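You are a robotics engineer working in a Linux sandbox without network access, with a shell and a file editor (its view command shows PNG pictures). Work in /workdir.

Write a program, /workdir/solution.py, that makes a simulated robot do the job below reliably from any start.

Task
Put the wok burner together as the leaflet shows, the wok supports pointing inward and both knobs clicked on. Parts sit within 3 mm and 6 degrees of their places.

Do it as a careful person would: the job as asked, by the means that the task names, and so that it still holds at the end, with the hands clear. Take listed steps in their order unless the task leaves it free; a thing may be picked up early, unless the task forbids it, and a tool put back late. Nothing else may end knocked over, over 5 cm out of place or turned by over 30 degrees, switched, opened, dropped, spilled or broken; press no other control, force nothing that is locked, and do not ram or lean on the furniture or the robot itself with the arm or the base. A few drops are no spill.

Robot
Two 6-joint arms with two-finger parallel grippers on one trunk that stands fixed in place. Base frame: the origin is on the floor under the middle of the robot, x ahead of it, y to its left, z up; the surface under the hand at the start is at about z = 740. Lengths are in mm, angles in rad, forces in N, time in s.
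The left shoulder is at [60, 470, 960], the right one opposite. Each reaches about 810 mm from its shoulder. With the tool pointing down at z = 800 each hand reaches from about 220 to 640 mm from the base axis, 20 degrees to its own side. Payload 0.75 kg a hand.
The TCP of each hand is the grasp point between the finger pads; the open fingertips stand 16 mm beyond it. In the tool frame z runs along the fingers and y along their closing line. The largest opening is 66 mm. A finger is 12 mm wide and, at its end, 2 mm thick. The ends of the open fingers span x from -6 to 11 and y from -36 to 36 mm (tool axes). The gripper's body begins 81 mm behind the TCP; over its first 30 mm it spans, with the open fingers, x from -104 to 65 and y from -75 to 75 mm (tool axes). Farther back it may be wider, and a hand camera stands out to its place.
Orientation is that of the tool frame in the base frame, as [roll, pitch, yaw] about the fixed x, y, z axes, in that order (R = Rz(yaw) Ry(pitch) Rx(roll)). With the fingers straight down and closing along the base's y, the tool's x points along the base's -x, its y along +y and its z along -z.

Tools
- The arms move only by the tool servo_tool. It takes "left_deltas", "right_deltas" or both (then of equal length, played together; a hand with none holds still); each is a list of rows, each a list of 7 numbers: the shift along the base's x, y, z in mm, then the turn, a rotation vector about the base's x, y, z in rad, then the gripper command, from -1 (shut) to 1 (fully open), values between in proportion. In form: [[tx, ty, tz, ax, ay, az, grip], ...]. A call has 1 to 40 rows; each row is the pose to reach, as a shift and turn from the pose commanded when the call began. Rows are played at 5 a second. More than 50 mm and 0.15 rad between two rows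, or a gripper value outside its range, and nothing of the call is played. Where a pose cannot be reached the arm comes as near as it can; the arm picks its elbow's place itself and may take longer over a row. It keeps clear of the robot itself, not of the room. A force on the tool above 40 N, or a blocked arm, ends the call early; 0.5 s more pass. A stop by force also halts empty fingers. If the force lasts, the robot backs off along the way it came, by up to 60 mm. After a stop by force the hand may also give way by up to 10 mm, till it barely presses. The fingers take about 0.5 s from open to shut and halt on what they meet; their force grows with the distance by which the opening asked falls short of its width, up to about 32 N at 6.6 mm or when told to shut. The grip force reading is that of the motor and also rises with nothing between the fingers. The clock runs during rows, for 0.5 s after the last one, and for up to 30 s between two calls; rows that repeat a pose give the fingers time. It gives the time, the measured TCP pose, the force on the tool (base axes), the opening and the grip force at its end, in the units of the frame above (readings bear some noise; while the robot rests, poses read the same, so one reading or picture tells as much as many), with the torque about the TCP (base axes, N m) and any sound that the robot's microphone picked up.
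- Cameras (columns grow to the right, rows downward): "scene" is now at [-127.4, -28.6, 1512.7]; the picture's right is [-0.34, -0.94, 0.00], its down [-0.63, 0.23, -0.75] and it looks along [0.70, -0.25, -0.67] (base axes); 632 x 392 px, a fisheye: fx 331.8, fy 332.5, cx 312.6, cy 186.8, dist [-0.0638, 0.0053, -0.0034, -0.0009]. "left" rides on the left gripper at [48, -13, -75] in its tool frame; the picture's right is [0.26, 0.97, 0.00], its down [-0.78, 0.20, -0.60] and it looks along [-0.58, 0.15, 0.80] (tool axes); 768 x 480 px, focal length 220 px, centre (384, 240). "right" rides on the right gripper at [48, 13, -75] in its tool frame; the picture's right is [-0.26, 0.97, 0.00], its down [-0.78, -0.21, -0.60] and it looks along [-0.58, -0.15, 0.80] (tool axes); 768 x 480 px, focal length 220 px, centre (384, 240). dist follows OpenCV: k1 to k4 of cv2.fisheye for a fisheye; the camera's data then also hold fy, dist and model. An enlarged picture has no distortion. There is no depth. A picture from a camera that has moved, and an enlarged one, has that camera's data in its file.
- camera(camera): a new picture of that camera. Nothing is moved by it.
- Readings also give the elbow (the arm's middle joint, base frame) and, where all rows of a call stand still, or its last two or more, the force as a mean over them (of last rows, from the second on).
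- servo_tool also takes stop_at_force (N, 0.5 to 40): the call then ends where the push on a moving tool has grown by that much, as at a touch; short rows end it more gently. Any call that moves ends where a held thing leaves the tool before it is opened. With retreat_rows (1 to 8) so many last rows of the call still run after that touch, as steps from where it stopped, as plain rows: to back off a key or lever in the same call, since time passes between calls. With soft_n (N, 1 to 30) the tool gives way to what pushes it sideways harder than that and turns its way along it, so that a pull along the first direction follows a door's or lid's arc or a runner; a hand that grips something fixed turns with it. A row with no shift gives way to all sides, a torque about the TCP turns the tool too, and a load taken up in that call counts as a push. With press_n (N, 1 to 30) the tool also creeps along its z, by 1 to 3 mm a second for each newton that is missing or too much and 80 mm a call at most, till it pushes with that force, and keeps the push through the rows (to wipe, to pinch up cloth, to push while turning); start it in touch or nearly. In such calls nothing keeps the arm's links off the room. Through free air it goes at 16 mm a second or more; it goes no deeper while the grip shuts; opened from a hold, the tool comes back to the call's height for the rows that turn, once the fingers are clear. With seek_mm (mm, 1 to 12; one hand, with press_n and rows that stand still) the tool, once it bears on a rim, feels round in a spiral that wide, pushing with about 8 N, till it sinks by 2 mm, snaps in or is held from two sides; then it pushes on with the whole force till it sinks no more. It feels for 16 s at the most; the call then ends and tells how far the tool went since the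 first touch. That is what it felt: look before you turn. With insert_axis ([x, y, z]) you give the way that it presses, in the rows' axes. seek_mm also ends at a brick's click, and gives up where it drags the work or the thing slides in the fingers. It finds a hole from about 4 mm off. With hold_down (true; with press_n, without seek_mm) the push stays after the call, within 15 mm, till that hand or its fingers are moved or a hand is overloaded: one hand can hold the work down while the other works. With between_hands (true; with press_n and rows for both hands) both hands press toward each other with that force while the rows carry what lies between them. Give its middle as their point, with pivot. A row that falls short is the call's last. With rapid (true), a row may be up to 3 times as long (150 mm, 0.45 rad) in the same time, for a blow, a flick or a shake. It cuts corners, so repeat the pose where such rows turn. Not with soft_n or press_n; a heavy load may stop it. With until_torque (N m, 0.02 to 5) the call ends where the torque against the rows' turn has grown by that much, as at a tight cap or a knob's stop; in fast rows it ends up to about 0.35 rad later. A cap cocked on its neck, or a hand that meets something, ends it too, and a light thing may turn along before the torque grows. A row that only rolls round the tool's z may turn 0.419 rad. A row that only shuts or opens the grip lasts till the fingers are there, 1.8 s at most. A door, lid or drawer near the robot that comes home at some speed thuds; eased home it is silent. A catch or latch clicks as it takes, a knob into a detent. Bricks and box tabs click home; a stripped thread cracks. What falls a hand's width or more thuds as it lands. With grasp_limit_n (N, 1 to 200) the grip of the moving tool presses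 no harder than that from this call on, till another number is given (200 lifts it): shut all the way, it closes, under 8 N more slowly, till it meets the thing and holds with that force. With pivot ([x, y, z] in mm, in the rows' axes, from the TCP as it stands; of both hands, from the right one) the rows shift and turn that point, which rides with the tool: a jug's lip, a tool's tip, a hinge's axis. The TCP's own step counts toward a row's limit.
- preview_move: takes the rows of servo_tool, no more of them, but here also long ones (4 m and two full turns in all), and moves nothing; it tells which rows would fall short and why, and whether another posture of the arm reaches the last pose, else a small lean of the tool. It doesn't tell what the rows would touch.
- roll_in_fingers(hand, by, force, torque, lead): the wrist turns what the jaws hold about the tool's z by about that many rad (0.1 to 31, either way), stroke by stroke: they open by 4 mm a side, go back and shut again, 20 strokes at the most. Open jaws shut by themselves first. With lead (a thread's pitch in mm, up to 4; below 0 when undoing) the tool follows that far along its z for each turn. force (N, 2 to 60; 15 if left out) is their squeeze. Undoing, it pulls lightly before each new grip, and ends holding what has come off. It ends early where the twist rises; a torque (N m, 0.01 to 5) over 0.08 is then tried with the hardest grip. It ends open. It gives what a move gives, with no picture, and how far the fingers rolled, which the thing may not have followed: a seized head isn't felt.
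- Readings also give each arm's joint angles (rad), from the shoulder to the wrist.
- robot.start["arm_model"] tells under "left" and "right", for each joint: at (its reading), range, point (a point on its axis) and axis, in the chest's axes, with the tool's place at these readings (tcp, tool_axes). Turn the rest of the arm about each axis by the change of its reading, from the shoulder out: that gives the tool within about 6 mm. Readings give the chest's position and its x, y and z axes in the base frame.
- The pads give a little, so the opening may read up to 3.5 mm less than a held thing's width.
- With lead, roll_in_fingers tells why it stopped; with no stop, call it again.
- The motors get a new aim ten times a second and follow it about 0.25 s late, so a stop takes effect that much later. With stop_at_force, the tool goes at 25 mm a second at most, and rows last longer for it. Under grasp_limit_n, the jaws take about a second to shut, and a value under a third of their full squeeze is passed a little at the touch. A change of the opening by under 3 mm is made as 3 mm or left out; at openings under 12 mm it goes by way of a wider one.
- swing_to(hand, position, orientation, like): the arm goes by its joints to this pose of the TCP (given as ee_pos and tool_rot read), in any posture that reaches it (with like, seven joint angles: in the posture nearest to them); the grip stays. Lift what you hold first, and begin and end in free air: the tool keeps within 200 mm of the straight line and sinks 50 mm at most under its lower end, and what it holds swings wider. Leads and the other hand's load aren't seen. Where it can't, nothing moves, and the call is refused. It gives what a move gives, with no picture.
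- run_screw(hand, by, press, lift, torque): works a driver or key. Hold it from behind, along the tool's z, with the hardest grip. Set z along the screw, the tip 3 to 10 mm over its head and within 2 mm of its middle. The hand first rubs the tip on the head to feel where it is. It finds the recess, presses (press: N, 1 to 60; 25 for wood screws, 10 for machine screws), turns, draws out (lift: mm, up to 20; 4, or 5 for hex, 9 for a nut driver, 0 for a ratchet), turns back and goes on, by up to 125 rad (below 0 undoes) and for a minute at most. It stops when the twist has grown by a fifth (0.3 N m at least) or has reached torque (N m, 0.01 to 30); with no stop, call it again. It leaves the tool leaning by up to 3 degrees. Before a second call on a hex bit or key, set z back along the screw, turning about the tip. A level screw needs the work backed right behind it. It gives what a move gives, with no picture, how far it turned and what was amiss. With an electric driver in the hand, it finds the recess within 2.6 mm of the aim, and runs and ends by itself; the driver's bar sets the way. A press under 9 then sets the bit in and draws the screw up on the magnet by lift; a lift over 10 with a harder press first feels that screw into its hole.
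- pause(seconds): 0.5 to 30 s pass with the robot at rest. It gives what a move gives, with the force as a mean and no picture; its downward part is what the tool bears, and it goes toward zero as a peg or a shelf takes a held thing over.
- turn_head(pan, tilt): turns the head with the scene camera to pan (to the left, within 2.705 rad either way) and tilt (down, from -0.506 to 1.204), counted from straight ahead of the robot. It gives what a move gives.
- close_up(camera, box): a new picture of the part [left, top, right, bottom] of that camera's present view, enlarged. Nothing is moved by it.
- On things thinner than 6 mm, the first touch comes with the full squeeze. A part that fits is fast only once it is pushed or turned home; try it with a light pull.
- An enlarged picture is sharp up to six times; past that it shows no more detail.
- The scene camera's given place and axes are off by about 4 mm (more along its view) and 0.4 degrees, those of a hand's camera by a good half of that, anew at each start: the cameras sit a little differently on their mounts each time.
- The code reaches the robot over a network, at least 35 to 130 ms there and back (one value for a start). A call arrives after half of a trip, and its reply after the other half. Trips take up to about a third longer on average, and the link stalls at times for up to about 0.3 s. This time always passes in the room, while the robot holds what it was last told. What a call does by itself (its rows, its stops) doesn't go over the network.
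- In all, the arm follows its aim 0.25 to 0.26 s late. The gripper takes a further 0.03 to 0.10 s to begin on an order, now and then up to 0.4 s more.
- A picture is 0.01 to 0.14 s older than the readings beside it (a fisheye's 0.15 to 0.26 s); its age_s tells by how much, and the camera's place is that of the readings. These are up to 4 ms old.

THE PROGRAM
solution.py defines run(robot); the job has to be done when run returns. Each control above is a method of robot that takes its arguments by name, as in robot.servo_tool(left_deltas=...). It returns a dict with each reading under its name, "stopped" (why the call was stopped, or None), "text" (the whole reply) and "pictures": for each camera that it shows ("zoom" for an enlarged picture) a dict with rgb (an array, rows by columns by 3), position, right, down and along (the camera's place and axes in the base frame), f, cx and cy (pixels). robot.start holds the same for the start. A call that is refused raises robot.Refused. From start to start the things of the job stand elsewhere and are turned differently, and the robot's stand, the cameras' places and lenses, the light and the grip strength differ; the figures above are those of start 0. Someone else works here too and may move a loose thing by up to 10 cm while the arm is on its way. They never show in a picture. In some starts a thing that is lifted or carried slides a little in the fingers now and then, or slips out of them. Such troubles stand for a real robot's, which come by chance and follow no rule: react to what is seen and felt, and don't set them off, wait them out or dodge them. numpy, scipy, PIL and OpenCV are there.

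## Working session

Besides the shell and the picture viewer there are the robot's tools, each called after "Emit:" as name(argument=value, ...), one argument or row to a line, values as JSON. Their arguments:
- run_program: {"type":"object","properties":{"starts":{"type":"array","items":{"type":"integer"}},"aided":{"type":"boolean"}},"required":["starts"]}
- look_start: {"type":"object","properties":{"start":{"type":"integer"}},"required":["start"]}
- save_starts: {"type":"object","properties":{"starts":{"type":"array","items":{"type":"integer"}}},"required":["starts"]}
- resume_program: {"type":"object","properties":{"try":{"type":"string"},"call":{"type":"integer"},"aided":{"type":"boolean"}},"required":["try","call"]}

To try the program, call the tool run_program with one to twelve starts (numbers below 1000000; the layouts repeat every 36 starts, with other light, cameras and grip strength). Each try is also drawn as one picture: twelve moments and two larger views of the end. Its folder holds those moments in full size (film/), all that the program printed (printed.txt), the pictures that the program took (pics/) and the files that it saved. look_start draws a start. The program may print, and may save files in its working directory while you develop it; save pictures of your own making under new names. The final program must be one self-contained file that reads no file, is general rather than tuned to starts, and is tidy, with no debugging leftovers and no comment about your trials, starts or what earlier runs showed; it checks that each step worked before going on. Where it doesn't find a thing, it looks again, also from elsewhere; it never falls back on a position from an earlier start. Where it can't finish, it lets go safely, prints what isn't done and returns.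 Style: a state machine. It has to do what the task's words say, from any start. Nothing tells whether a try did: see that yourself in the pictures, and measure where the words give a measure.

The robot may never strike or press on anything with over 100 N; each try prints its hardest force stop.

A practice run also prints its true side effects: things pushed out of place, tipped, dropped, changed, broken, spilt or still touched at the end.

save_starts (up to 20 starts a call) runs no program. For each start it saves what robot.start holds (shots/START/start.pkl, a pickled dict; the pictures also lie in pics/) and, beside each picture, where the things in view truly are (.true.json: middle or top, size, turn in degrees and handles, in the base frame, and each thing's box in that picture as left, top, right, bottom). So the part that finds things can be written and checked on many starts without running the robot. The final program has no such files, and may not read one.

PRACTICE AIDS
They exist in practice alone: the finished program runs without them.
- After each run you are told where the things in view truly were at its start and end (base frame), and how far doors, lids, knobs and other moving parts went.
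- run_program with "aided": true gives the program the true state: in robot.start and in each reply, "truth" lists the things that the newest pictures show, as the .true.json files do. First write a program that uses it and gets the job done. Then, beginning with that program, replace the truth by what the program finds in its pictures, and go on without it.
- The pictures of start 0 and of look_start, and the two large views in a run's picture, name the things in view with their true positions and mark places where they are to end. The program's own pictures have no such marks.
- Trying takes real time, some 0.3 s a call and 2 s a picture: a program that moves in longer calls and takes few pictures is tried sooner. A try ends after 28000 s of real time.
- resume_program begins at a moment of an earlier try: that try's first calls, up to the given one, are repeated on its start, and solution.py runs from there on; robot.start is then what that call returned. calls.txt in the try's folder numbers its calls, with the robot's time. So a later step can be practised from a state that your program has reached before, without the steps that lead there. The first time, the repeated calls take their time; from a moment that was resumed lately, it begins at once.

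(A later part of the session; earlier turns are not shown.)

```bash
cd /workdir; cat src/a_geom.py src/b_shape.py src/c_vision.py
```

```text
import collections
import dataclasses
import functools
import itertools
import math

import cv2
import numpy as np
from scipy.spatial import ConvexHull
from scipy.spatial.transform import Rotation

cv2.setNumThreads(1)

UP = np.array([0.0, 0.0, 1.0])
DEG = math.pi / 180


# ---------------------------------------------------------------- rigid motions

def rot(vector):
    return cv2.Rodrigues(np.asarray(vector, float))[0]


def rotvec(matrix):
    return Rotation.from_matrix(matrix[:3, :3]).as_rotvec()


def pose(place=(0, 0, 0), turn=None):
    T = np.eye(4)
    T[:3, 3] = place
    if turn is not None:
        T[:3, :3] = turn
    return T


def upright(x, y, z, yaw=0.0):
    return pose((x, y, z), rot(UP * yaw))


def inv(T):
    return pose(-T[:3, :3].T @ T[:3, 3], T[:3, :3].T)


def apply(T, points):
    return np.asarray(points, float) @ T[:3, :3].T + T[:3, 3]


def shifted(T, shift):
    T = T.copy()
    T[..., :3, 3] += shift
    return T


def twist(pivot, shift, turn):
    """The motion that turns about the pivot and then shifts."""
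    R = rot(turn)
    return pose(pivot - R @ pivot + shift, R)


def norm(v):
    return float(np.linalg.norm(v))


def unit(v):
    v = np.asarray(v, float)
    return v / np.maximum(np.linalg.norm(v, axis=-1, keepdims=True), 1e-12)


def wrap(angle, period=2 * math.pi):
    return (angle + period / 2) % period - period / 2


def yaw_of(T):
    return math.atan2(T[1, 0] - T[0, 1], T[0, 0] + T[1, 1])


def angle_between(a, b):
    return math.atan2(norm(np.cross(a, b)), float(np.dot(a, b)))


def turn_onto(a, b):
    """The shortest rotation vector that takes direction a onto b."""
    return unit(np.cross(a, b)) * angle_between(a, b)


# ---------------------------------------------------------------- shapes

BLUE, BRASS, RED, BLACK, STEEL, WHITE, GREY = range(7)


class Shape:
    """A rigid body made of convex blocks and of bodies turned about upright axes."""

    def __init__(self, step=2.0, faint=False):
        self.step = step
        self.faint = faint                 # coloured like the table, so known by its edges alone
        self.edges = np.zeros((0, 13))     # point, tangent, the two face normals, paint
        self.cones = np.zeros((0, 7))      # x, y, r0, z0, r1, z1, paint
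        self.planes = []                   # the faces of each block

    def _add_edges(self, points, tangents, first, second, paint):
        columns = [np.broadcast_to(c, points.shape) for c in (points, tangents, first, second)]
        self.edges = np.vstack([self.edges, np.c_[np.hstack(columns), np.full(len(points), paint)]])

    def block(self, corners, paint, drawn=True):
        corners = np.asarray(corners, float)
        hull = ConvexHull(corners)
        self.planes.append(np.unique(hull.equations.round(5), axis=0))
        for i, neighbours in enumerate(hull.neighbors if drawn else ()):
            for k, j in enumerate(neighbours):
                first, second = hull.equations[[i, j], :3]
                if j > i and first @ second < 0.999:
                    a, b = corners[np.delete(hull.simplices[i], k)]
                    count = int(norm(b - a) / self.step)
                    along = (np.arange(count)[:, None] + 0.5) / max(count, 1)
                    self._add_edges(a + along * (b - a), unit(b - a), first, second, paint)
        return self

    def box(self, xs, ys, zs, paint, at=np.eye(4), bevel=0.0, drawn=True):
        corners = np.array(list(itertools.product(xs, ys, zs)), float)
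        if bevel:
            inward = np.sign(corners.mean(0) - corners) * bevel
            corners = np.vstack([corners + inward * (1 - axis) for axis in np.eye(3)])
        return self.block(apply(at, corners), paint, drawn)

    def turned(self, profile, paint, x=0.0, y=0.0):
        """The profile lists (radius, height) upward along the outside."""
        profile = np.array(profile, float)
        run = unit(np.diff(profile, axis=0))
        normals = np.c_[run[:, 1], -run[:, 0]]
        for a, b in zip(profile, profile[1:]):
            self.cones = np.vstack([self.cones, [x, y, *a, *b, paint]])
        closed = np.allclose(profile[0], profile[-1])
        for i in range(0 if closed else 1, len(profile) - 1):
            radius, z = profile[i]
            count = int(np.clip(2 * math.pi * radius / self.step, 20, 180))
            angles = np.arange(count) * 2 * math.pi / count
            out = np.c_[np.cos(angles), np.sin(angles), np.zeros(count)]
            faces = [out * n[0] + UP * n[1] for n in (normals[i - 1], normals[i])]
            self._add_edges(out * radius + [x, y, z], np.cross(UP, out), *faces, paint)
        return self

    def outline(self, eye):
        """Points on the contours as seen from the eye, before any hiding.

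        Gives points, tangents, outward directions, paints and which are silhouettes."""
        e = self.edges
        sight = unit(eye - e[:, :3])
        first, second = (sight * e[:, 6:9]).sum(1), (sight * e[:, 9:12]).sum(1)
        sharp = (e[:, 6:9] * e[:, 9:12]).sum(1) < 0.8
        rim = first * second < 0
        keep = rim | (sharp & (np.minimum(first, second) > 0.1))
        rows = [np.c_[e[keep, :6], e[keep, 6:9] + e[keep, 9:12], e[keep, 12], rim[keep]]]
        for x, y, r0, z0, r1, z1, paint in self.cones:
            length = math.hypot(r1 - r0, z1 - z0)
            count = int(length / self.step)
            far = math.hypot(eye[0] - x, eye[1] - y)
            if z1 <= z0 or count == 0 or far < 1e-6:
                continue
            cosine = (r0 + (r1 - r0) * (eye[2] - z0) / (z1 - z0)) / far
            if abs(cosine) >= 1:
                continue
            along = (np.arange(count)[:, None] + 0.5) / count
            for side in (-1, 1):
                angle = math.atan2(eye[1] - y, eye[0] - x) + side * math.acos(cosine)
                out = np.array([math.cos(angle), math.sin(angle), 0.0])
                a, b = out * r0 + [x, y, z0], out * r1 + [x, y, z1]
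                rest = np.r_[(b - a) / length, out, paint, 1]
                rows.append(np.c_[a + along * (b - a), np.tile(rest, (count, 1))])
        rows = np.vstack(rows)
        return rows[:, :3], rows[:, 3:6], rows[:, 6:9], rows[:, 9].astype(int), rows[:, 10] > 0

    def first_hit(self, eye, points):
        """How far each ray from the eye gets, as a share of the way to its point."""
        ray = points - eye
        hit = np.full(len(points), np.inf)
        with np.errstate(divide="ignore", invalid="ignore"):
            for planes in self.planes:
                rate = ray @ planes[:, :3].T
                share = -(planes[:, :3] @ eye + planes[:, 3]) / rate
                enter = np.where(rate < 0, share, 0).max(1)
                leave = np.where(rate >= 0, share, np.inf).min(1)
                hit = np.where((enter < leave) & (enter > 0), np.minimum(hit, enter), hit)
            if len(self.cones):
                x, y, r0, z0, r1, z1, _ = self.cones.T
                dx, dy, dz = ray.T[:, :, None]
                ex, ey = eye[0] - x, eye[1] - y
                flat = z0 == z1
                slope = np.where(flat, 0, (r1 - r0) / (z1 - z0))
                at_eye = r0 + slope * (eye[2] - z0)
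                a = dx * dx + dy * dy - (slope * dz) ** 2
                b = dx * ex + dy * ey - slope * dz * at_eye
                root = np.sqrt(b * b - a * (ex * ex + ey * ey - at_eye ** 2))
                for share in ((-b - root) / a, (-b + root) / a):
                    z = eye[2] + share * dz
                    ok = ~flat & (share > 0) & ((z - z0) * (z - z1) <= 0)
                    hit = np.minimum(hit, np.where(ok, share, np.inf).min(1))
                share = (z0 - eye[2]) / dz
                radius = np.hypot(ex + share * dx, ey + share * dy)
                ok = flat & (share > 0) & ((radius - r0) * (radius - r1) <= 0)
                hit = np.minimum(hit, np.where(ok, share, np.inf).min(1))
        return hit


# ---------------------------------------------------------------- pictures

def ramp(x, low, high):
    return np.clip((x - low) / (high - low), 0, 1)


def likeness(rgb, paint):
    """How much each colour, taken relative to the table's, looks like the paint (0 to 1)."""
    r, g, b = np.moveaxis(np.log(rgb + 0.04), -1, 0)
    light = (r + g + b) / 3
    cold, ruddy = b - (r + g) / 2, r - g
    plain = ramp(np.abs(cold - 0.15), 0.55, 0.35) * ramp(np.abs(ruddy + 0.04), 0.35, 0.2)
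    if paint == BLUE:
        return ramp(b - r, 0.45, 0.75)
    if paint == BRASS:
        return ramp(-cold, 0.2, 0.5) * ramp(ruddy, 0.6, 0.45)
    if paint == RED:
        return ramp(ruddy, 0.3, 0.55)
    if paint == BLACK:
        return ramp(light, -0.85, -1.25) * ramp(np.abs(cold - 0.1), 0.65, 0.4) * ramp(ruddy, 0.45, 0.3)
    if paint == WHITE:
        return plain * ramp(light, -1.0, -0.6)
    return plain * ramp(light, -1.7, -1.2)


class View:
    """One picture, with its camera's pose as the robot reads it."""

    def __init__(self, picture, white):
        self.image = picture["rgb"].astype(np.float32) / np.asarray(white, np.float32)
        axes = np.array([picture["right"], picture["down"], picture["along"]], float).T
        self.pose = pose(picture["position"], Rotation.from_matrix(axes).as_matrix())
        self.f = picture["f"]
        self.centre = np.array([picture["cx"], picture["cy"]]) - 0.5
        self.dist = picture.get("dist") if picture.get("model") == "fisheye" else None
        self.size = np.array(self.image.shape[1::-1])
        self.blurred, self.maps = {}, {}
        self.clear = np.ones(self.image.shape[:2], np.float32)

    @property
    def eye(self):
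        return self.pose[:3, 3]

    def project(self, points):
        q = (np.asarray(points, float) - self.eye) @ self.pose[:3, :3]
        flat = q[..., :2] / np.maximum(q[..., 2:], 1.0)
        if self.dist is not None:
            radius = np.linalg.norm(flat, axis=-1, keepdims=True) + 1e-9
            angle = np.arctan(radius)
            flat *= angle / radius * np.polyval([*self.dist[::-1], 1], angle ** 2)
        return flat * self.f + self.centre

    def rays(self, pixels):
        flat = (np.asarray(pixels, float) - self.centre) / self.f
        return np.concatenate([flat, np.ones_like(flat[..., :1])], -1) @ self.pose[:3, :3].T

    def on_plane(self, pixels, z):
        rays = self.rays(pixels)
        return self.eye + rays * (z - self.eye[2]) / rays[..., 2:]

    def shows(self, pixels, margin=0):
        return ((pixels >= margin) & (pixels <= self.size - 1 - margin)).all(-1)

    def sample(self, pixels, blur=0.7):
        if blur not in self.blurred:
            self.blurred[blur] = cv2.GaussianBlur(self.image, (0, 0), blur)
        grid = np.ascontiguousarray(pixels, np.float32)
        return cv2.remap(self.blurred[blur], grid, None, cv2.INTER_LINEAR, borderMode=cv2.BORDER_REPLICATE)

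    def screen(self, bodies):
        """Notes which pixels the bodies cover."""
        width, height = self.size // 8
        pixels = np.stack(np.meshgrid(np.arange(width), np.arange(height)), -1).reshape(-1, 2) * 8 + 3.5
        ends = self.eye + 1000 * self.rays(pixels)
        clear = np.ones(len(pixels), np.float32)
        for shape, T in bodies:
            clear *= shape.first_hit(apply(inv(T), self.eye), apply(inv(T), ends)) > 1
        self.clear *= cv2.resize(cv2.erode(clear.reshape(height, width), None), tuple(map(int, self.size)))

    def map(self, paint, blur):
        """The likeness to a paint or, with none, the strength of edges by twice their direction."""
        blur = 2 ** (round(2 * math.log2(max(blur, 0.7))) / 2)
        if (paint, blur) not in self.maps:
            if paint is None:
                logs = np.log(cv2.GaussianBlur(self.image, (0, 0), max(0.8, blur / 3)) + 0.1)
                slope = (cv2.Sobel(logs, -1, 1, 0) + 1j * cv2.Sobel(logs, -1, 0, 1)) / 8 * max(1.2, blur / 3)
                doubled = (slope ** 2).mean(2)
                doubled = doubled / (np.abs(doubled) + 0.015 ** 2)
                plane = np.dstack([doubled.real, doubled.imag])
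            else:
                plane = likeness(cv2.GaussianBlur(self.image, (0, 0), 0.7), paint)
            self.maps[paint, blur] = cv2.GaussianBlur(plane.astype(np.float32), (0, 0), blur)
        return self.maps[paint, blur]


def lookup(plane, pixels):
    """Values at a table of pixels; nought outside the picture."""
    return cv2.remap(plane, np.ascontiguousarray(pixels, np.float32), None, cv2.INTER_LINEAR)


class Contour:
    """The visible contour points of some bodies in one view, and the picture's edges near them."""

    def __init__(self, view, bodies, screens=(), creases=False):
        eye = view.eye
        pieces = []
        for shape, T in bodies:
            points, tangents, outward, paints, rims = shape.outline(apply(inv(T), eye))
            pieces.append((apply(T, points), tangents @ T[:3, :3].T, outward @ T[:3, :3].T, paints, rims))
        points, tangents, outward, paints, rims = map(np.concatenate, zip(*pieces))
        normals = np.cross(tangents, unit(points - eye))
        keep = (np.linalg.norm(normals, axis=1) > 0.2) & view.shows(view.project(points), 3)
        keep &= ((points - eye) @ view.pose[:3, 2] > 15) & (rims | creases)
        normals = unit(normals) * np.sign((normals * outward).sum(1) + 1e-9)[:, None]
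        points, normals, paints, rims, outward = (a[keep] for a in (points, normals, paints, rims, outward))
        probes = points + 0.25 * np.where(rims[:, None], normals, unit(outward))
        keep = np.ones(len(points), bool)
        for shape, T in (*screens, *bodies):
            back = inv(T)
            keep[keep] = shape.first_hit(apply(back, eye), apply(back, probes[keep])) > 1
        self.view = view
        self.points, self.normals, self.paints, self.rims = (a[keep] for a in (points, normals, paints, rims))
        self.pixels = view.project(self.points)
        plane = self.normals @ view.pose[:3, :2]
        self.across = unit(plane)
        self.gain = view.f / np.linalg.norm(plane, axis=1) / ((self.points - eye) @ view.pose[:3, 2])

    def search(self, reach, count=3):
        """Looks across the contour for edges, up to reach pixels away; keeps the likeliest."""
        if not len(self.points):
            self.offsets = self.merits = np.zeros((0, count))
            return self
        stride = 1 if reach <= 14 else 2 if reach <= 32 else 4
        steps = np.arange(-int(reach / stride) - 4, int(reach / stride) + 5) * stride
        grid = self.pixels[:, None] + steps[None, :, None] * self.across[:, None]
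        side = self.across[:, None, ::-1] * [1.5 * stride, -1.5 * stride]
        line = sum(self.view.sample(grid + k * side, 0.7 * stride) for k in (-1, 0, 1)) / 3
        slope = np.linalg.norm(line[:, 2:] - line[:, :-2], axis=2)
        level = np.linalg.norm(line[:, 1:-1], axis=2) + 0.25
        before, here, after = slope[:, 1:-3], slope[:, 2:-2], slope[:, 3:-1]
        merit = ramp(here / level[:, 2:-2], 0.015, 0.09) * ((here >= before) & (here > after))
        for paint in np.unique(self.paints):
            rows = self.paints == paint
            like = likeness(line[rows], paint)
            inside = np.maximum(like[:, :-6], like[:, 1:-5])
            outside = np.minimum(like[:, 6:], like[:, 5:-1])
            if paint in (BLUE, BRASS, RED, BLACK):
                fits = np.where(self.rims[rows, None], inside * (1 - 0.8 * outside), 0.6 * inside * outside)
            else:
                fits = 0.2 + 0.8 * inside if paint == STEEL else inside
            merit[rows] *= fits
        merit *= self.view.shows(grid[:, 3:-3], 2)
        places = steps[3:-3] + stride * 0.5 * (before - after) / np.minimum(before - 2 * here + after, -1e-6)
        best = np.argsort(-merit * (1 - 0.3 * np.abs(steps[3:-3]) / reach), axis=1)[:, :count]
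        self.offsets = np.take_along_axis(places, best, 1)
        self.merits = np.take_along_axis(merit, best, 1)
        return self

    def jacobian(self, pivot):
        """Pixels across the contour for a shift of the bodies and a turn about the pivot."""
        return np.c_[self.normals, np.cross(self.points - pivot, self.normals)] * self.gain[:, None]


def agreement(offsets, merits, expected, width):
    """For each contour point the edge that agrees best with the expected offset, and its weight."""
    weights = merits / (1 + ((offsets - expected[:, None]) / width) ** 2) ** 2
    best = weights.argmax(1)[:, None]
    return np.take_along_axis(offsets, best, 1)[:, 0], np.take_along_axis(weights, best, 1)[:, 0]



def scan(view, shape, poses, span, step):
    """Slides each pose level by up to span; gives the one that fits the picture best, and its score."""
    marks = np.arange(-int(span / step), int(span / step) + 1) * step
    shifts = np.array([(x, y, 0.0) for x in marks for y in marks if math.hypot(x, y) <= span + step / 2])
    best, top = poses[0], 0.0
    for T in poses:
        contour = Contour(view, [(shape, T)], creases=shape.faint)
        rows = np.flatnonzero(contour.paints != STEEL)
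        rows = rows[::len(rows) // 150 + 1]
        if len(rows) < 12:
            continue
        points, across, paint = contour.points[rows], contour.across[rows], contour.paints[rows[0]]
        blur = 0.45 * step * float(np.median(contour.gain))
        pixels = view.project(points + shifts[:, None])
        weights = lookup(view.clear, pixels)
        if shape.faint:
            doubled = np.c_[across[:, 0] ** 2 - across[:, 1] ** 2, 2 * across[:, 0] * across[:, 1]]
            merits = (lookup(view.map(None, blur), pixels) * doubled).sum(2)
        else:
            plane, aside = view.map(paint, blur), across * (1 + 1.6 * blur)
            merits = lookup(plane, pixels - aside) * (1 - lookup(plane, pixels + aside))
        scores = (merits * weights).sum(1) / np.maximum(weights.sum(1), 0.6 * len(rows))
        if scores.max() > top:
            best, top = shifted(T, shifts[scores.argmax()]), float(scores.max())
    return best, top


Match = collections.namedtuple("Match", "motion information quality count")


def fit(view, bodies, pivot, covariance, reaches, screens=(), motion=np.eye(4)):
    """Moves the bodies until their contours lie on the picture's edges.

    The covariance is that of their shift and their turn about the pivot; each reach (mm) is one round's."""
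    prior = np.linalg.inv(covariance)
    faint, step = bodies[0][0].faint, bodies[0][0].step
    for reach in reaches:
        contour = Contour(view, [(shape, motion @ T) for shape, T in bodies], screens, faint or reach < 1.3)
        if len(contour.points) < 8:
            return Match(motion, np.zeros((6, 6)), 0.0, 0)
        gain = float(np.median(contour.gain))
        contour.search(max(reach * gain, 3))
        centre = apply(motion, pivot)
        J, gone, x = contour.jacobian(centre), np.r_[centre - pivot, rotvec(motion)], np.zeros(6)
        for width in np.maximum(np.geomspace(0.7, 0.2, 6) * reach * gain, 0.8):
            offsets, weights = agreement(contour.offsets, contour.merits, J @ x, width)
            weights = weights * step / 5 / (0.4 * width ** 2 + (0.05 * gain) ** 2)
            information = J.T @ (J * weights[:, None])
            x = np.linalg.solve(information + prior, J.T @ (weights * offsets) - prior @ gone)
        motion = twist(centre, x[:3], x[3:]) @ motion
    judged = contour.rims | faint
    weights = agreement(contour.offsets, contour.merits, J @ x, max(0.7 * gain, 1.5))[1]
    return Match(motion, information, float(weights[judged].sum() / max(judged.sum(), 1)), int(judged.sum()))


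def spread(level, height, tilt, yaw):
    """A covariance for a shift (mm) and a turn (degrees)."""
    return np.diag(np.array([level, level, height, tilt * DEG, tilt * DEG, yaw * DEG]) ** 2)
```

```bash
cd /workdir; cat src/d_parts.py src/e_arm.py
```

```text
# ---------------------------------------------------------------- the parts (mm, z up from their feet)

POST, PEG_FOOT, RAIL_TOP = 90.0, 71.5, 25.0
STEM_X, STEM_Y, VALVE_TOP = -124.0, 34.0, 31.5
PIN_CIRCLE = 46.0


def frame_shape():
    s = Shape(3.0)
    for k in range(4):
        side = upright(0, 0, 0, k * math.pi / 2)
        corner = side @ upright(POST, POST, 0, math.pi / 4)
        s.box((-10.75, 10.75), (-10.75, 10.75), (1.2, 71.3), BLUE, corner, bevel=1.0)
        s.box((-5.95, 5.95), (-5.95, 5.95), (70, 90), BLUE, corner)
        s.box((84.1, 95.9), (-88, 88), (14, 24.8), BLUE, side)
        s.box((87.5, 93.5), (-6, 6), (24, 34), BLUE, side, drawn=False)
    s.box((-112, 88), (-6.5, 6.5), (13.9, 24.3), BLUE)
    s.box((-6.2, 6.2), (-88, 88), (13.9, 24.3), BLUE)
    s.turned([(8.9, 24), (8.9, 55.3), (6.9, 57.3), (0, 57.3)], BRASS)
    s.box((-137.8, -110.3), (-54.8, 54.8), (0, 31.3), BRASS, bevel=1.8)
    for y in (-STEM_Y, STEM_Y):
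        s.turned([(3.5, 31), (3.5, 46.2), (2.5, 47.2), (0, 47.2)], STEEL, STEM_X, y)
    return s


def finger_shape(gap, grown=0.0):
    s = Shape(2.0)
    g = grown
    for side in (-1, 1):
        def at(rows):
            return [(x, side * (gap / 2 + y), z) for x, y, z in rows]
        tip = [(x, y, 16 + g) for x in (-0.8 - g, 8.6 + g) for y in (0, 0.4 + g)]
        neck = [(x, y, -45) for x in (-13.5 - g, 21.7 + g) for y in (0, 24 + g)]
        bulge = [(21 + (10 + g) * math.cos(a), y, -54 + (10 + g) * math.sin(a))
                 for a in np.arange(8) * math.pi / 4 for y in (0, 24)]
        s.block(at(tip + neck), BLACK)
        s.block(at(bulge + [(-16, 0, -45), (-18, 0, -60), (-18, 24, -60)]), BLACK, drawn=False)
        s.block(at(itertools.product((-16, 24), (0, 26), (-58, -85))), BLACK, drawn=False)
    return s



def cap_shape(radius):
    return Shape(1.5).turned([(0, 0), (radius - 0.1, 0), (radius - 0.1, 17.8), (radius + 2, 17.8), (radius + 2, 23.4),
                              (radius + 0.5, 24.9), (0, 24.9)], BRASS)


def knob_shape(paint):
    return Shape(1.5).turned([(0, 0), (14.9, 0), (15.3, 20.1), (13.5, 22), (0, 22)], paint)


def support_shape():
    """The arm points along -x."""
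    s = Shape(1.5).turned([(0, 0), (15, 0), (15, 32.5), (13.5, 34), (0, 34)], BLACK)
    corners = (-12, 20.2), (-12, 33.9), (-64, 27.6), (-64, 21.2)
    return s.block([(x, y, z) for y in (-4.25, 4.25) for x, z in corners], BLACK)


def head_shape():
    s = Shape(2.0).turned([(0, 0), (16, 0), (16, 38), (0, 38)], BLACK)
    s.turned([(8, 38), (8, 53.4), (6.5, 54.9), (0, 54.9)], STEEL)
    for k in range(6):
        spoke = upright(0, 0, 0, k * math.pi / 3)
        x, y, _ = apply(spoke, (PIN_CIRCLE, 0, 0))
        s.box((10, 40), (-5.6, 5.6), (27.7, 37.6), BLACK, spoke)
        s.turned([(0, 28.8), (11, 28.8), (11, 38), (0, 38)], BLACK, x, y)
        s.turned([(6, 38), (6, 53.4), (4.5, 54.9), (0, 54.9)], STEEL, x, y)
    return s


def pan_shape():
    return Shape(3.0, True).turned([(9.7, 0), (72, 0), (78, 18), (74.9, 18), (69, 2.9), (9.7, 2.9), (9.7, 0)], WHITE)


def ring_shape():
    return Shape(3.0, True).turned([(84.5, 0), (87, 0), (87, 60), (84.5, 60), (84.5, 0)], GREY)


def leaflet_shape():
    """An A3 board that leans back, seen from the middle of its foot."""
    s = Shape(8.0, True).box((0, 4), (-210, 210), (0, 297), WHITE, pose(turn=rot((0, 23 * DEG, 0))))
    return s.box((20, 130), (-200, 200), (0, 40), WHITE, drawn=False)


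@dataclasses.dataclass(eq=False)
class Kind:
    name: str
    shape: Shape
    count: int = 1
    height: float = 0.0
    radius: float = 0.0       # of the circle that it takes up on the table
    turns: int = 0            # how often it looks the same in a full turn; 0 if round
    entry: float = 0.0        # how high above its seat it meets what takes it
    width: float = 0.0        # between the fingers
    hold: float = 0.0         # the height at which it is gripped
    pad: float = 4.0          # how far beyond the TCP the fingers touch it
    wall: float = 0.0         # the radius of the wall that is gripped, if it is not taken across its middle
    slant: float = 0.0        # of that wall

    @property
    def grip_point(self):
        return np.array([2.5, 0.0, self.pad])

    def yaws(self, step):
        period = 2 * math.pi / self.turns if self.turns else step
        return np.arange(round(period / step)) * step


FRAME = Kind("frame", frame_shape(), height=90, radius=145, turns=1)
LEAFLET = Kind("leaflet", leaflet_shape(), height=275, radius=250, turns=1)
PAN = Kind("drip pan", pan_shape(), 1, 18, 78, 0, entry=32.3, width=3, hold=13, pad=9.5, wall=74.5, slant=21 * DEG)
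HEAD = Kind("burner head", head_shape(), 1, 55, 57, 6, entry=29.3, width=16, hold=49, pad=9)
LARGE_CAP = Kind("large cap", cap_shape(15), 1, 25, 17, 0, entry=17, width=34, hold=20)
SMALL_CAP = Kind("small cap", cap_shape(11), 6, 25, 13, 0, entry=17, width=26, hold=20)
RING = Kind("wind ring", ring_shape(), 1, 60, 87, 0, entry=19, width=2.5, hold=49, wall=85.7)
SUPPORT = Kind("wok support", support_shape(), 4, 34, 65, 1, entry=18.7, width=30, hold=24)
RED_KNOB = Kind("red knob", knob_shape(RED), 1, 22, 16, 0, entry=15, width=31, hold=16, pad=7)
BLACK_KNOB = Kind("black knob", knob_shape(BLACK), 1, 22, 16, 0, entry=15, width=31, hold=16, pad=7)
STEPS = (PAN, HEAD, LARGE_CAP, SMALL_CAP, RING, SUPPORT, RED_KNOB, BLACK_KNOB)    # in the leaflet's order


class Thing:
    def __init__(self, kind, T):
        self.kind, self.pose = kind, T
        self.seat = None                  # the number of its seat, once it is in place
        self.drawn = None, None           # its heights as last drawn into a relief

    @property
    def middle(self):
        return apply(self.pose, UP * self.kind.height / 2)

    @property
    def body(self):
        return self.kind.shape, self.pose

    def bounds(self, margin):
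        """Points round it, to aim a camera by."""
        radius, angles = self.kind.radius + margin, np.arange(8) * math.pi / 4
        return apply(self.pose, [(radius * math.cos(a), radius * math.sin(a), z)
                                 for a in angles for z in (-margin / 2, self.kind.height + margin / 2)])


# ---------------------------------------------------------------- the arms

SIDES = ("left", "right")

# How far a joint trails its command (rad): by its own weight, by friction, and by friction under that weight.
SAG = np.array([0, 19.5, 7.0, 0, 0, 0]) * 1e-3
FRICTION = np.array([3.0, 8.0, 6.5, 2.5, 4.5, 3.0]) * 1e-3
DRAG = np.array([0, 10.0, 1.5, 0, 0, 0]) * 1e-3
JERK = 2.3e-3                                                    # rad by which a joint that moves may miss
STIFFNESS = np.array([40, 120, 250, 15, 37, 8]) * 1e3            # N mm per rad
MISREADING = np.array([15, 15, 18, 40, 35, 45]) * 1e-3           # rad by which the joints may be read wrong


def spin(angle, axis):
    """Rotation matrices about x, y or z (axis 0, 1 or 2) for an array of angles."""
    i, j = (axis + 1) % 3, (axis + 2) % 3
    R = np.zeros(np.shape(angle) + (3, 3))
    R[..., axis, axis] = 1
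    R[..., i, i] = R[..., j, j] = np.cos(angle)
    R[..., j, i] = np.sin(angle)
    R[..., i, j] = -R[..., j, i]
    return R


def tool_turn(heading, lean, slant=0.0):
    """Fingers down, leaning toward the heading; the camera looks that way from behind them."""
    return spin(heading, 2) @ spin(slant, 0) @ spin(math.pi - np.asarray(lean), 1)


class Chain:
    """An arm's geometry. Joints: waist, shoulder, elbow, forearm roll, wrist bend, tool roll."""

    def __init__(self, start, side):
        model = start["arm_model"][side]
        points = np.array(model["point"]) + start["chest position"]
        upper = points[3] - points[1]
        self.shoulder = points[1]
        self.upper, self.fore = norm(upper), norm(points[5] - points[3])
        self.hand = norm(np.array(model["tcp"]) + start["chest position"] - points[5])
        self.crook = angle_between(upper, UP) - model["at"][1]
        self.limits = np.array(model["range"])[[0, 1, 3, 4, 5, 6]]

    def _links(self, q):
        waist = spin(q[0], 2)
        elbow = self.shoulder + waist @ spin(q[1] + self.crook, 1)[:, 2] * self.upper
        fore = waist @ spin(q[1] + q[2], 1)
        wrist = elbow + fore[:, 2] * self.fore
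        rolled = fore @ spin(q[3], 2)
        R = rolled @ spin(q[4], 1) @ spin(q[5], 2)
        axes = np.array([UP, waist[:, 1], waist[:, 1], fore[:, 2], rolled[:, 1], R[:, 2]])
        pivots = np.array([self.shoulder, self.shoulder, elbow, wrist, wrist, wrist])
        return pose(wrist + R[:, 2] * self.hand, R), axes, pivots

    def forward(self, q):
        return self._links(q)[0]

    def jacobian(self, q, point):
        """The shift of a point that rides with the tool, and its turn, for each joint."""
        _, axes, pivots = self._links(q)
        return np.vstack([np.cross(axes, point - pivots).T, axes.T])

    def load(self, q):
        """The share of the arm's own weight that bears on each joint."""
        fore = math.sin(q[1] + q[2])
        hand = 0.25 * (fore * math.cos(q[4]) + math.cos(q[1] + q[2]) * math.sin(q[4]) * math.cos(q[3]))
        return np.array([0, math.sin(q[1] + self.crook) + 0.6 * (fore + hand), fore + hand, 0, 0, 0])

    def inverse(self, T):
        """Joints for one pose or many, and the millimetres of reach that are left."""
        R = T[..., :3, :3]
        x, y, z = np.moveaxis(T[..., :3, 3] - R[..., 2] * self.hand - self.shoulder, -1, 0)
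        wanted = np.sqrt(x * x + y * y + z * z)
        far = np.clip(wanted, 40, self.upper + self.fore - 2)
        rise = np.arctan2(np.hypot(x, y), z)
        upper = rise - np.arccos((far ** 2 + self.upper ** 2 - self.fore ** 2) / (2 * far * self.upper))
        fore = rise + np.arccos((far ** 2 + self.fore ** 2 - self.upper ** 2) / (2 * far * self.fore))
        waist, shoulder = np.arctan2(y, x), upper - self.crook
        W = np.swapaxes(spin(waist, 2) @ spin(fore, 1), -1, -2) @ R
        q = [waist, shoulder, fore - shoulder, np.arctan2(W[..., 1, 2], W[..., 0, 2]),
             np.arccos(np.clip(W[..., 2, 2], -1, 1)), np.arctan2(W[..., 2, 1], -W[..., 2, 0])]
        return np.stack(q, -1), self.upper + self.fore - wanted

    def strain(self, T):
        """A cost that grows near the end of the reach, a joint's limit or a straight wrist."""
        q, spare = self.inverse(T)
        room = np.minimum(q - self.limits[:, 0], self.limits[:, 1] - q).min(-1)
        bend = q[..., 4]
        cost = (3 * ramp(spare, 45, 10) ** 2 + 3 * ramp(bend, 0.65, 0.25) ** 2 + 3 * ramp(room, 0.5, 0.15) ** 2
                + 0.25 * q[..., 3] ** 2 + 0.12 * q[..., 5] ** 2)
        return np.where((spare > 10) & (bend > 0.25) & (room > 0.15) & (np.abs(q[..., 3]) < 1.9), cost, np.inf)


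class Arm:
    """Moves one arm by its joints, leading each by its lag, and keeps track of how its readings err."""

    def __init__(self, robot, side):
        self.robot, self.side = robot, side
        self.chain = Chain(robot.start, side)
        self.note(robot.start)
        self.command = self.joints
        self.opening = 66.0                           # as commanded
        self.way = np.zeros(6)                        # the sense in which each joint moved last
        self.trim = np.zeros((2, 6))                  # lag beyond the usual, going up and going down
        self.errors = np.zeros(6)                     # true minus read joint angles
        self.doubt = np.diag(MISREADING ** 2)         # their covariance
        self.sounds = ""
        self.home = pose((250, math.copysign(430, self.chain.shoulder[1]), 1050), tool_turn(0, 0))
        self.parked = False

    def note(self, reply):
        turn = Rotation.from_euler("xyz", reply[self.side + "_tool_rot"]).as_matrix()
        self.read = pose(reply[self.side + "_ee_pos"], turn)
        self.gap = reply[self.side + "_finger_gap"]

    @property
    def joints(self):
        return self.chain.inverse(self.read)[0]

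    @property
    def tool(self):
        """Where the tool is believed to be."""
        return self.chain.forward(self.joints + self.errors)

    def solve(self, T):
        return self.chain.inverse(T)[0] - self.errors

    def lag(self, q, way):
        load = self.chain.load(q)
        return way * (FRICTION + DRAG * np.abs(load)) - SAG * load + np.where(way > 0, *self.trim)

    def swing_home(self):
        """Parks from a free pose, after which the commanded pose is known."""
        angles = Rotation.from_matrix(self.home[:3, :3]).as_euler("xyz")
        self.note(self.robot.swing_to(hand=self.side, position=self.home[:3, 3].tolist(), orientation=angles.tolist()))
        self.command, self.parked = self.chain.inverse(self.home)[0], True

    def play(self, commands):
        """Plays joint commands, one a row, and tells why it stopped early, if it did."""
        grip = float(np.clip(self.opening / 33 - 1, -1, 1))
        path, last = [], self.command
        for aim in commands:
            A, B = self.chain.forward(last), self.chain.forward(aim)
            count = int(max(norm(B[:3, 3] - A[:3, 3]) / 45, norm(rotvec(B @ inv(A))) / 0.135)) + 1
            path += [last + (aim - last) * (k + 1) / count for k in range(count)]
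            last = aim
        self.parked = False
        while path:
            origin, rows = self.chain.forward(self.command), []
            while path and len(rows) < 40 and (not rows or norm(rows[-1][3:6]) < 2.4):
                self.command = path.pop(0)
                T = self.chain.forward(self.command)
                rows.append([*(T[:3, 3] - origin[:3, 3]).tolist(), *rotvec(T @ inv(origin)).tolist(), grip])
            reply = self.robot.servo_tool(**{self.side + "_deltas": rows})
            self.note(reply)
            self.sounds += "".join(line for line in reply["text"].splitlines() if "sound" in line)
            if "commanded pose is now the measured one" in reply["text"]:
                self.command, self.way = self.joints, np.zeros(6)
            if reply["stopped"]:
                return reply["stopped"]
        return None

    def track(self, aims, free=True):
        """Leads the joints through the aims. A free move also shows how much they lag."""
        start = reached = self.joints
        command, commands = self.command, []
        for aim in aims:
            moving = np.abs(aim - reached) > 0.0005
            self.way = np.where(moving, np.sign(aim - reached), self.way)
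            reached = np.where(moving, aim, reached)
            command = np.where(reached != start, reached + self.lag(reached, self.way), command)
            commands.append(command)
        stopped = self.play(commands)
        if free and not stopped:
            short = np.clip(reached - self.joints, -0.02, 0.02) * (reached != start)
            self.trim += 0.4 * short * np.where([self.way > 0, self.way < 0], 1, 0.3)
        return stopped

    def follow(self, corners, speed=40.0):
        """Goes through the given joint positions at about speed millimetres a row, easing off and in."""
        corners = [self.joints, *corners]
        dense = [corners[0]]
        for a, b in zip(corners, corners[1:]):
            count = int(np.abs(b - a).max() / 0.03) + 1
            dense += [a + (b - a) * (k + 1) / count for k in range(count)]
        poses = [self.chain.forward(q) for q in dense]
        steps = [max(norm(B[:3, 3] - A[:3, 3]), 330 * norm(rotvec(B @ inv(A))), 130 * np.abs(b - a).max())
                 for A, B, a, b in zip(poses, poses[1:], dense, dense[1:])]
        length = np.cumsum([0, *steps])
        for count in itertools.count(1):
            paces = np.minimum(1, 0.3 * np.minimum(np.arange(count, 0, -1), np.arange(1, count + 1)))
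            if paces.sum() * speed >= length[-1]:
                break
        marks = np.cumsum(paces) / paces.sum() * length[-1]
        return self.track(np.array([np.interp(marks, length, column) for column in np.array(dense).T]).T)

    def line(self, start, end):
        """Joint positions along a straight move of the tool."""
        turn, shift = rotvec(end @ inv(start)), end[:3, 3] - start[:3, 3]
        count = int(max(norm(shift) / 15, norm(turn) / 0.06)) + 1
        shares = (np.arange(count) + 1) / count
        return [self.solve(twist(start[:3, 3], shift * s, turn * s) @ start) for s in shares]

    def glide(self, goal, speed=12.0):
        return self.follow(self.line(self.tool, goal), speed)

    def nudge(self, goal, point, pace=2.5, free=True):
        """A short move that puts a point riding with the tool in place, stirring no more joints than pay."""
        tool, joints = self.tool, self.joints
        motion = goal @ inv(tool)
        scale = np.array([1, 1, 0.5, 45, 45, 45])
        wanted = np.r_[apply(motion, point) - point, rotvec(motion)] * scale
        J = self.chain.jacobian(joints + self.errors, point) * scale[:, None]
        options = []
        for stirred in itertools.product((False, True), repeat=6):
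            A = J * stirred
            step = np.linalg.solve(A.T @ A + 25 * np.eye(6), A.T @ wanted)
            misses = JERK * np.where(step * self.way > 0, 0.8, 1.2) * np.linalg.norm(A, axis=0)
            options.append((norm(A @ step - wanted) ** 2 + norm(misses) ** 2, step))
        step = min(options, key=lambda option: option[0])[1]
        count = int(norm((J @ step / scale)[:3]) / pace) + 1
        return self.track([joints + step * (k + 1) / count for k in range(count)], free)

    def push(self, force, point, rows=4):
        """Adds a force (N, base axes) at a point to what the tool exerts."""
        step = self.chain.jacobian(self.joints + self.errors, point)[:3].T @ force / STIFFNESS
        return self.play([self.command + step * (k + 1) / rows for k in range(rows)])

    def fingers(self, opening, rows=1):
        self.opening = opening
        return self.play([self.command] * rows)
```

```bash
cd /workdir; cat src/f_eyes.py src/g_plan.py
```

```text
# ---------------------------------------------------------------- the cameras

TABLE = 740.0


def table_colour(view, middle, half):
    """The colour of the bare table round a place, from a view with untouched colours."""
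    marks = np.linspace(-half, half, 40)
    pixels = view.project([[(middle[0] + x, middle[1] + y, TABLE) for x in marks] for y in marks])
    colours = view.sample(pixels)[lookup(view.clear, pixels) > 0.9]
    light = colours.sum(1)
    low, high = np.percentile(light, (50, 85))
    return colours[(light >= low) & (light <= high)].mean(0)


def enlargement(lens, points):
    """The box of a camera's picture that takes in the points."""
    pixels = np.clip(lens.project(points), 0, lens.size - 1)
    low, high = pixels.min(0), pixels.max(0)
    shape = lens.size if lens.dist is None else np.full(2, lens.size.min())
    half = shape / 2 * np.clip(((high - low) / shape).max(), 0.17, 0.99)
    middle = np.clip((low + high) / 2, half, lens.size - half)
    return np.r_[middle - half, middle + half].tolist()


class HandCamera:
    """Takes a hand's pictures, and learns from what they show where the hand really is."""

    def __init__(self, arm):
        self.arm = arm
        self.lens = View(arm.robot.start["pictures"][arm.side], (1, 1, 1))
        self.given = self.mount = inv(arm.read) @ self.lens.pose
        self.white = np.ones(3)
        self.last_joints = arm.joints

    @property
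    def fingers(self):
        return finger_shape(self.arm.gap, 1.0), self.arm.tool

    def take(self, points=None):
        """A new picture, enlarged to take in the points if there are any."""
        arm = self.arm
        if points is None:
            picture = arm.robot.camera(camera=arm.side)["pictures"][arm.side]
        else:
            self.lens.pose = arm.tool @ self.mount
            picture = arm.robot.close_up(camera=arm.side, box=enlargement(self.lens, points))["pictures"]["zoom"]
        view = View(picture, self.white)
        arm.read = view.pose @ inv(self.given)
        view.pose = arm.tool @ self.mount
        view.screen([self.fingers])
        view.image /= np.clip(np.percentile(view.image[::6, ::6].mean(2), 85), 0.45, 1.1)
        travel = min(norm(arm.joints - self.last_joints), 1.0)
        arm.doubt = arm.doubt + np.eye(6) * (0.001 + 0.004 * travel) ** 2
        self.last_joints = arm.joints
        return view

    def adjust(self, place):
        """Takes the table's colour from round a place, and the camera's true mount from the fingers."""
        picture = self.arm.robot.camera(camera=self.arm.side)["pictures"][self.arm.side]
        view = View(picture, (1, 1, 1))
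        view.screen([self.fingers])
        self.white = table_colour(view, place, 150)
        view = View(picture, self.white)
        view.pose = self.given
        match = fit(view, [(finger_shape(self.arm.gap), np.eye(4))], view.eye, spread(1.5, 1.5, 0.15, 0.15), (4, 2, 1.4))
        if match.quality > 0.3:
            self.mount = inv(match.motion) @ self.given

    def locate(self, view, thing, looseness, screens=(), span=0.0, yaws=(0.0,), least=0.3):
        """Fits the thing to the view, and shares the difference between its pose and the arm's errors."""
        arm, pivot, shape = self.arm, thing.middle, thing.kind.shape
        screens = [self.fingers, *screens]
        J = arm.chain.jacobian(arm.joints + arm.errors, pivot)
        covariance = J @ arm.doubt @ J.T + looseness
        motion, step = np.eye(4), max(2.5, span / 12)
        if span:
            motion = scan(view, shape, [thing.pose @ upright(0, 0, 0, yaw) for yaw in yaws], span, step)[0]
            motion = motion @ inv(thing.pose)
        match = fit(view, [thing.body], pivot, covariance, (2 * step, step, 1.2, 0.8), screens, motion)
        if match.quality < least:
            return 0.0
        share = looseness @ np.linalg.solve(covariance, np.r_[apply(match.motion, pivot) - pivot, rotvec(match.motion)])
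        moved = twist(pivot, share[:3], share[3:])
        arm.errors = arm.chain.inverse(moved @ inv(match.motion) @ arm.tool)[0] - arm.joints
        blend = covariance + np.linalg.inv(match.information + 1e-6 * np.eye(6))
        arm.doubt = arm.doubt - arm.doubt @ J.T @ np.linalg.solve(blend, J @ arm.doubt)
        view.pose = arm.tool @ self.mount
        thing.pose = moved @ thing.pose
        return match.quality

    def measure(self, view, kind, grasp, looseness, screens=()):
        """How a held part lies in the fingers: the tool's pose in the part's frame, and how well that fits."""
        tool = self.arm.tool
        part = tool @ inv(grasp)
        match = fit(view, [(kind.shape, part)], apply(tool, kind.grip_point), looseness, (6, 3, 1.2, 0.8),
                    [self.fingers, *screens])
        return inv(match.motion @ part) @ tool, match.quality


# ---------------------------------------------------------------- planning

HEADINGS = np.arange(36) * 10 * DEG
LEANS = np.arange(-20, 51, 5) * DEG
HOVER = 45.0          # how high above a grip the hand first looks


def gripper_points(opening):
    """Points on the skin of the fingers, the gripper's body and the camera, in tool axes."""
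    points = []
    for z in (16, 11, 6, 0, -7, -15, -24, -34, -45, -56, -68):
        share = min((16 - z) / 61, 1.0)
        back, front, thick = -2 - 12 * share, 9.5 + 13 * share + 9 * (z < -40), 2 + 22 * share
        points += [(x, side * (opening / 2 + y), z) for side in (-1, 1) for y in (0, thick / 2, thick)
                   for x in np.linspace(back, front, 3)]
    points += [(x, y, -81) for x in np.linspace(-104, 65, 12) for y in np.linspace(-75, 75, 11)]
    points += [(x, y, -68) for x in (40, 55, 70) for y in np.linspace(-36, 36, 5)]
    points += [(x, y, z) for x in (-104, 70) for y in (-75, -25, 25, 75) for z in (-111, -150)]
    return np.array(points)


class Relief:
    """The heights of the table and of what stands on it."""

    def __init__(self, things, cell=2.0, corner=(100, -800), size=(900, 1500), margins=(2, 6, 10)):
        self.cell, self.corner = cell, np.array(corner, float)
        heights = np.full((int(size[0] / cell), int(size[1] / cell)), TABLE, np.float32)
        for thing in things:
            reach = max(thing.kind.radius, thing.kind.height) + 10
            low, high = self.cells(thing.pose[:2, 3] + [[-reach], [reach]], heights.shape)
            patch = heights[low[0]:high[0], low[1]:high[1]]
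            patch[:] = np.maximum(patch, self.tops(thing, tuple(low), tuple(high)))
        discs = [cv2.getStructuringElement(cv2.MORPH_ELLIPSE, (2 * int(m / cell) + 1,) * 2) for m in margins]
        self.layers = [cv2.dilate(heights, disc) for disc in discs]

    def cells(self, places, shape):
        return np.clip(np.rint((places - self.corner) / self.cell).astype(int), 0, np.array(shape) - 1)

    def tops(self, thing, low, high):
        key = thing.pose.tobytes(), self.cell, low, high
        if thing.drawn[0] != key:
            xy = np.moveaxis(np.mgrid[low[0]:high[0], low[1]:high[1]], 0, -1) * self.cell + self.corner
            eye, back = thing.pose[:3, 3] + UP * 1e5, inv(thing.pose)
            feet = np.c_[xy.reshape(-1, 2), np.full(xy.size // 2, TABLE)]
            hits = np.minimum(thing.kind.shape.first_hit(apply(back, eye), apply(back, feet)), 1)
            thing.drawn = key, (eye[2] + hits * (TABLE - eye[2])).reshape(xy.shape[:2])
        return thing.drawn[1]

    def headroom(self, points):
        """For each margin, how far the lowest of each row of points stays above everything."""
        i, j = np.moveaxis(self.cells(points[..., :2], self.layers[0].shape), -1, 0)
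        return [(points[..., 2] - layer[i, j]).min(-1) for layer in self.layers]


def spread_points(poses, points):
    return points @ np.swapaxes(poses[..., :3, :3], -1, -2) + poses[..., None, :3, 3]


@functools.lru_cache(maxsize=None)
def grasps(kind):
    """Tool poses in the part's frame, by lean (and side, for a wall) and heading, and their own costs."""
    sides = (-1, 1) if kind.wall else (0,)
    side, lean, heading = (a.reshape(-1, len(HEADINGS)) for a in np.meshgrid(sides, LEANS, HEADINGS, indexing="ij"))
    G = np.tile(np.eye(4), side.shape + (1, 1))
    G[..., :3, :3] = tool_turn(heading, lean, -side * kind.slant)
    G[..., :3, 3] = (spin(heading, 2)[..., 1] * (side * kind.wall)[..., None] + UP * kind.hold
                     - G[..., :3, :3] @ kind.grip_point)
    cost = ((lean - 10 * DEG) / (28 * DEG)) ** 2
    if kind.turns:
        own = Relief([Thing(kind, upright(0, 0, TABLE))], 1.0, (-100, -100), (200, 200), (1, 3))
        touch, near = own.headroom(spread_points(G, gripper_points(kind.width + 8)) + UP * TABLE)
        cost = np.where(touch > 0.5, cost + 0.7 * (near < 0.5), np.inf)
    return G, cost


def toil(arm, poses, relief, opening):
    """The cost of having the tool at each pose, and of getting there from above."""
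    cost = np.maximum(arm.chain.strain(poses), arm.chain.strain(shifted(poses, UP * 70)))
    fine = np.isfinite(cost)
    touch, near, wide = relief.headroom(spread_points(poses[fine], gripper_points(opening)))
    cost[fine] += np.where(touch > 2, 1.5 * (near < 2) + 0.5 * (wide < 2), np.inf)
    return cost


def openings(kind):
    """How wide the fingers are to take the part, and to let it go."""
    return (kind.width + 12,) * 2 if kind.wall else (kind.width + 20, kind.width + 7)


def taking_costs(arm, kind, T, relief):
    G, cost = grasps(kind)
    return cost + toil(arm, T @ G, relief, openings(kind)[0])


def putting_costs(arm, kind, T, relief):
    """For each grasp, the least cost of putting the part at T in any turn that looks the same."""
    cost = toil(arm, T @ grasps(kind)[0], relief, openings(kind)[1])
    repeats = kind.turns or len(HEADINGS)
    return np.tile(cost.reshape(len(cost), repeats, -1).min(1), repeats)


@dataclasses.dataclass
class Plan:
    cost: float
    arm: Arm
    part: Thing
    grasp: np.ndarray             # the tool's pose in the part's frame
    seat: int = None              # where the part goes: onto this seat, or else
    spot: np.ndarray = None       # to this pose on the table, to be taken anew


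def cheapest(kind, costs):
    index = np.unravel_index(costs.argmin(), costs.shape)
    return float(costs[index]), grasps(kind)[0][index]


def direct_plans(arms, part, seats, relief):
    kind, plans = part.kind, []
    for arm in arms:
        taking = taking_costs(arm, kind, part.pose, relief)
        for number, seat in seats.items():
            cost, grasp = cheapest(kind, taking + putting_costs(arm, kind, seat, relief))
            plans.append(Plan(cost, arm, part, grasp, number))
    return plans


def free_spots(kind, frame, relief):
    """Places on the table beside the frame with room for the part, the nearest to the robot's middle first."""
    radius = kind.radius + 25
    disc = [(r * math.cos(a), r * math.sin(a), 0.5) for r in np.arange(0, radius, 8) for a in np.arange(0, 6.28, 8 / radius)]
    spots = np.array([frame.pose @ pose((x, y, 0)) for x in range(-140, 141, 35) for y in range(-420, 421, 35)])
    spots = spots[relief.headroom(spread_points(spots, np.array(disc)))[2] > 0]
    return sorted(spots, key=lambda T: math.hypot(T[0, 3] - 250, T[1, 3]))


def relay_plan(arms, part, seats, frame, relief):
    """The best way to set the part down where, and so turned that, a hand can then bring it to a seat."""
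    kind, (G, own) = part.kind, grasps(part.kind)
    taking = [taking_costs(arm, kind, part.pose, relief) for arm in arms]
    seating = [own + np.min([putting_costs(arm, kind, S, relief) for S in seats.values()], 0) for arm in arms]
    best = Plan(np.inf, arms[0], part, G[0, 0])
    spots = free_spots(kind, frame, relief)
    for spot in spots[:24] + spots[24::4]:
        there = [toil(arm, spot @ G, relief, openings(kind)[0]) for arm in arms]
        for k, yaw in enumerate(HEADINGS):
            turned = [np.roll(cost, -k, axis=1) for cost in there]
            onward = min((a + b).min() for a, b in zip(turned, seating))
            for arm, a, b in zip(arms, taking, turned):
                cost, grasp = cheapest(kind, a + (b if kind.turns else b.min(1, keepdims=True)))
                if cost + onward < best.cost:
                    best = Plan(cost + onward, arm, part, grasp, spot=spot @ upright(0, 0, 0, yaw))
    return best


def easiest_turn(arm, kind, T, grasp, relief, opening):
    """Of the part's poses that look like T, the one that suits the hand best, and its cost."""
    options = np.array([T @ upright(0, 0, 0, yaw) for yaw in kind.yaws(2 * math.pi / (kind.turns or 72))])
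    costs = toil(arm, options @ grasp, relief, opening)
    return options[costs.argmin()], float(costs.min())


def route(arm, goal, relief, points):
    """Joint positions that lead up, across and down to the goal, with the points (tool axes) kept clear."""
    start, best = arm.tool, None
    for height in max(start[2, 3], goal[2, 3]) + np.array([0, 20, 40, 65, 90, 130]):
        above, over = (shifted(T, UP * (height - T[2, 3])) for T in (start, goal))
        a, b = arm.solve(above), arm.solve(over)
        for tucked in (0.0, 0.25, 0.5):
            via = (a + b) / 2 + tucked * np.array([0, -1, 1, 0, 0, 0])
            shares = np.linspace(0, 1, int(np.abs(b - a).max() / 0.03) + 3)[:, None]
            path = np.vstack([a + (via - a) * shares, via + (b - via) * shares])
            poses = np.array([arm.chain.forward(q + arm.errors) for q in path])
            room = relief.headroom(spread_points(poses, points))[2].min()
            if best is None or room > best[0] + 3:
                best = room, arm.line(start, above) + [via, b] + arm.line(over, goal)
            if room > 14:
                return best[1]
    return best[1]
```

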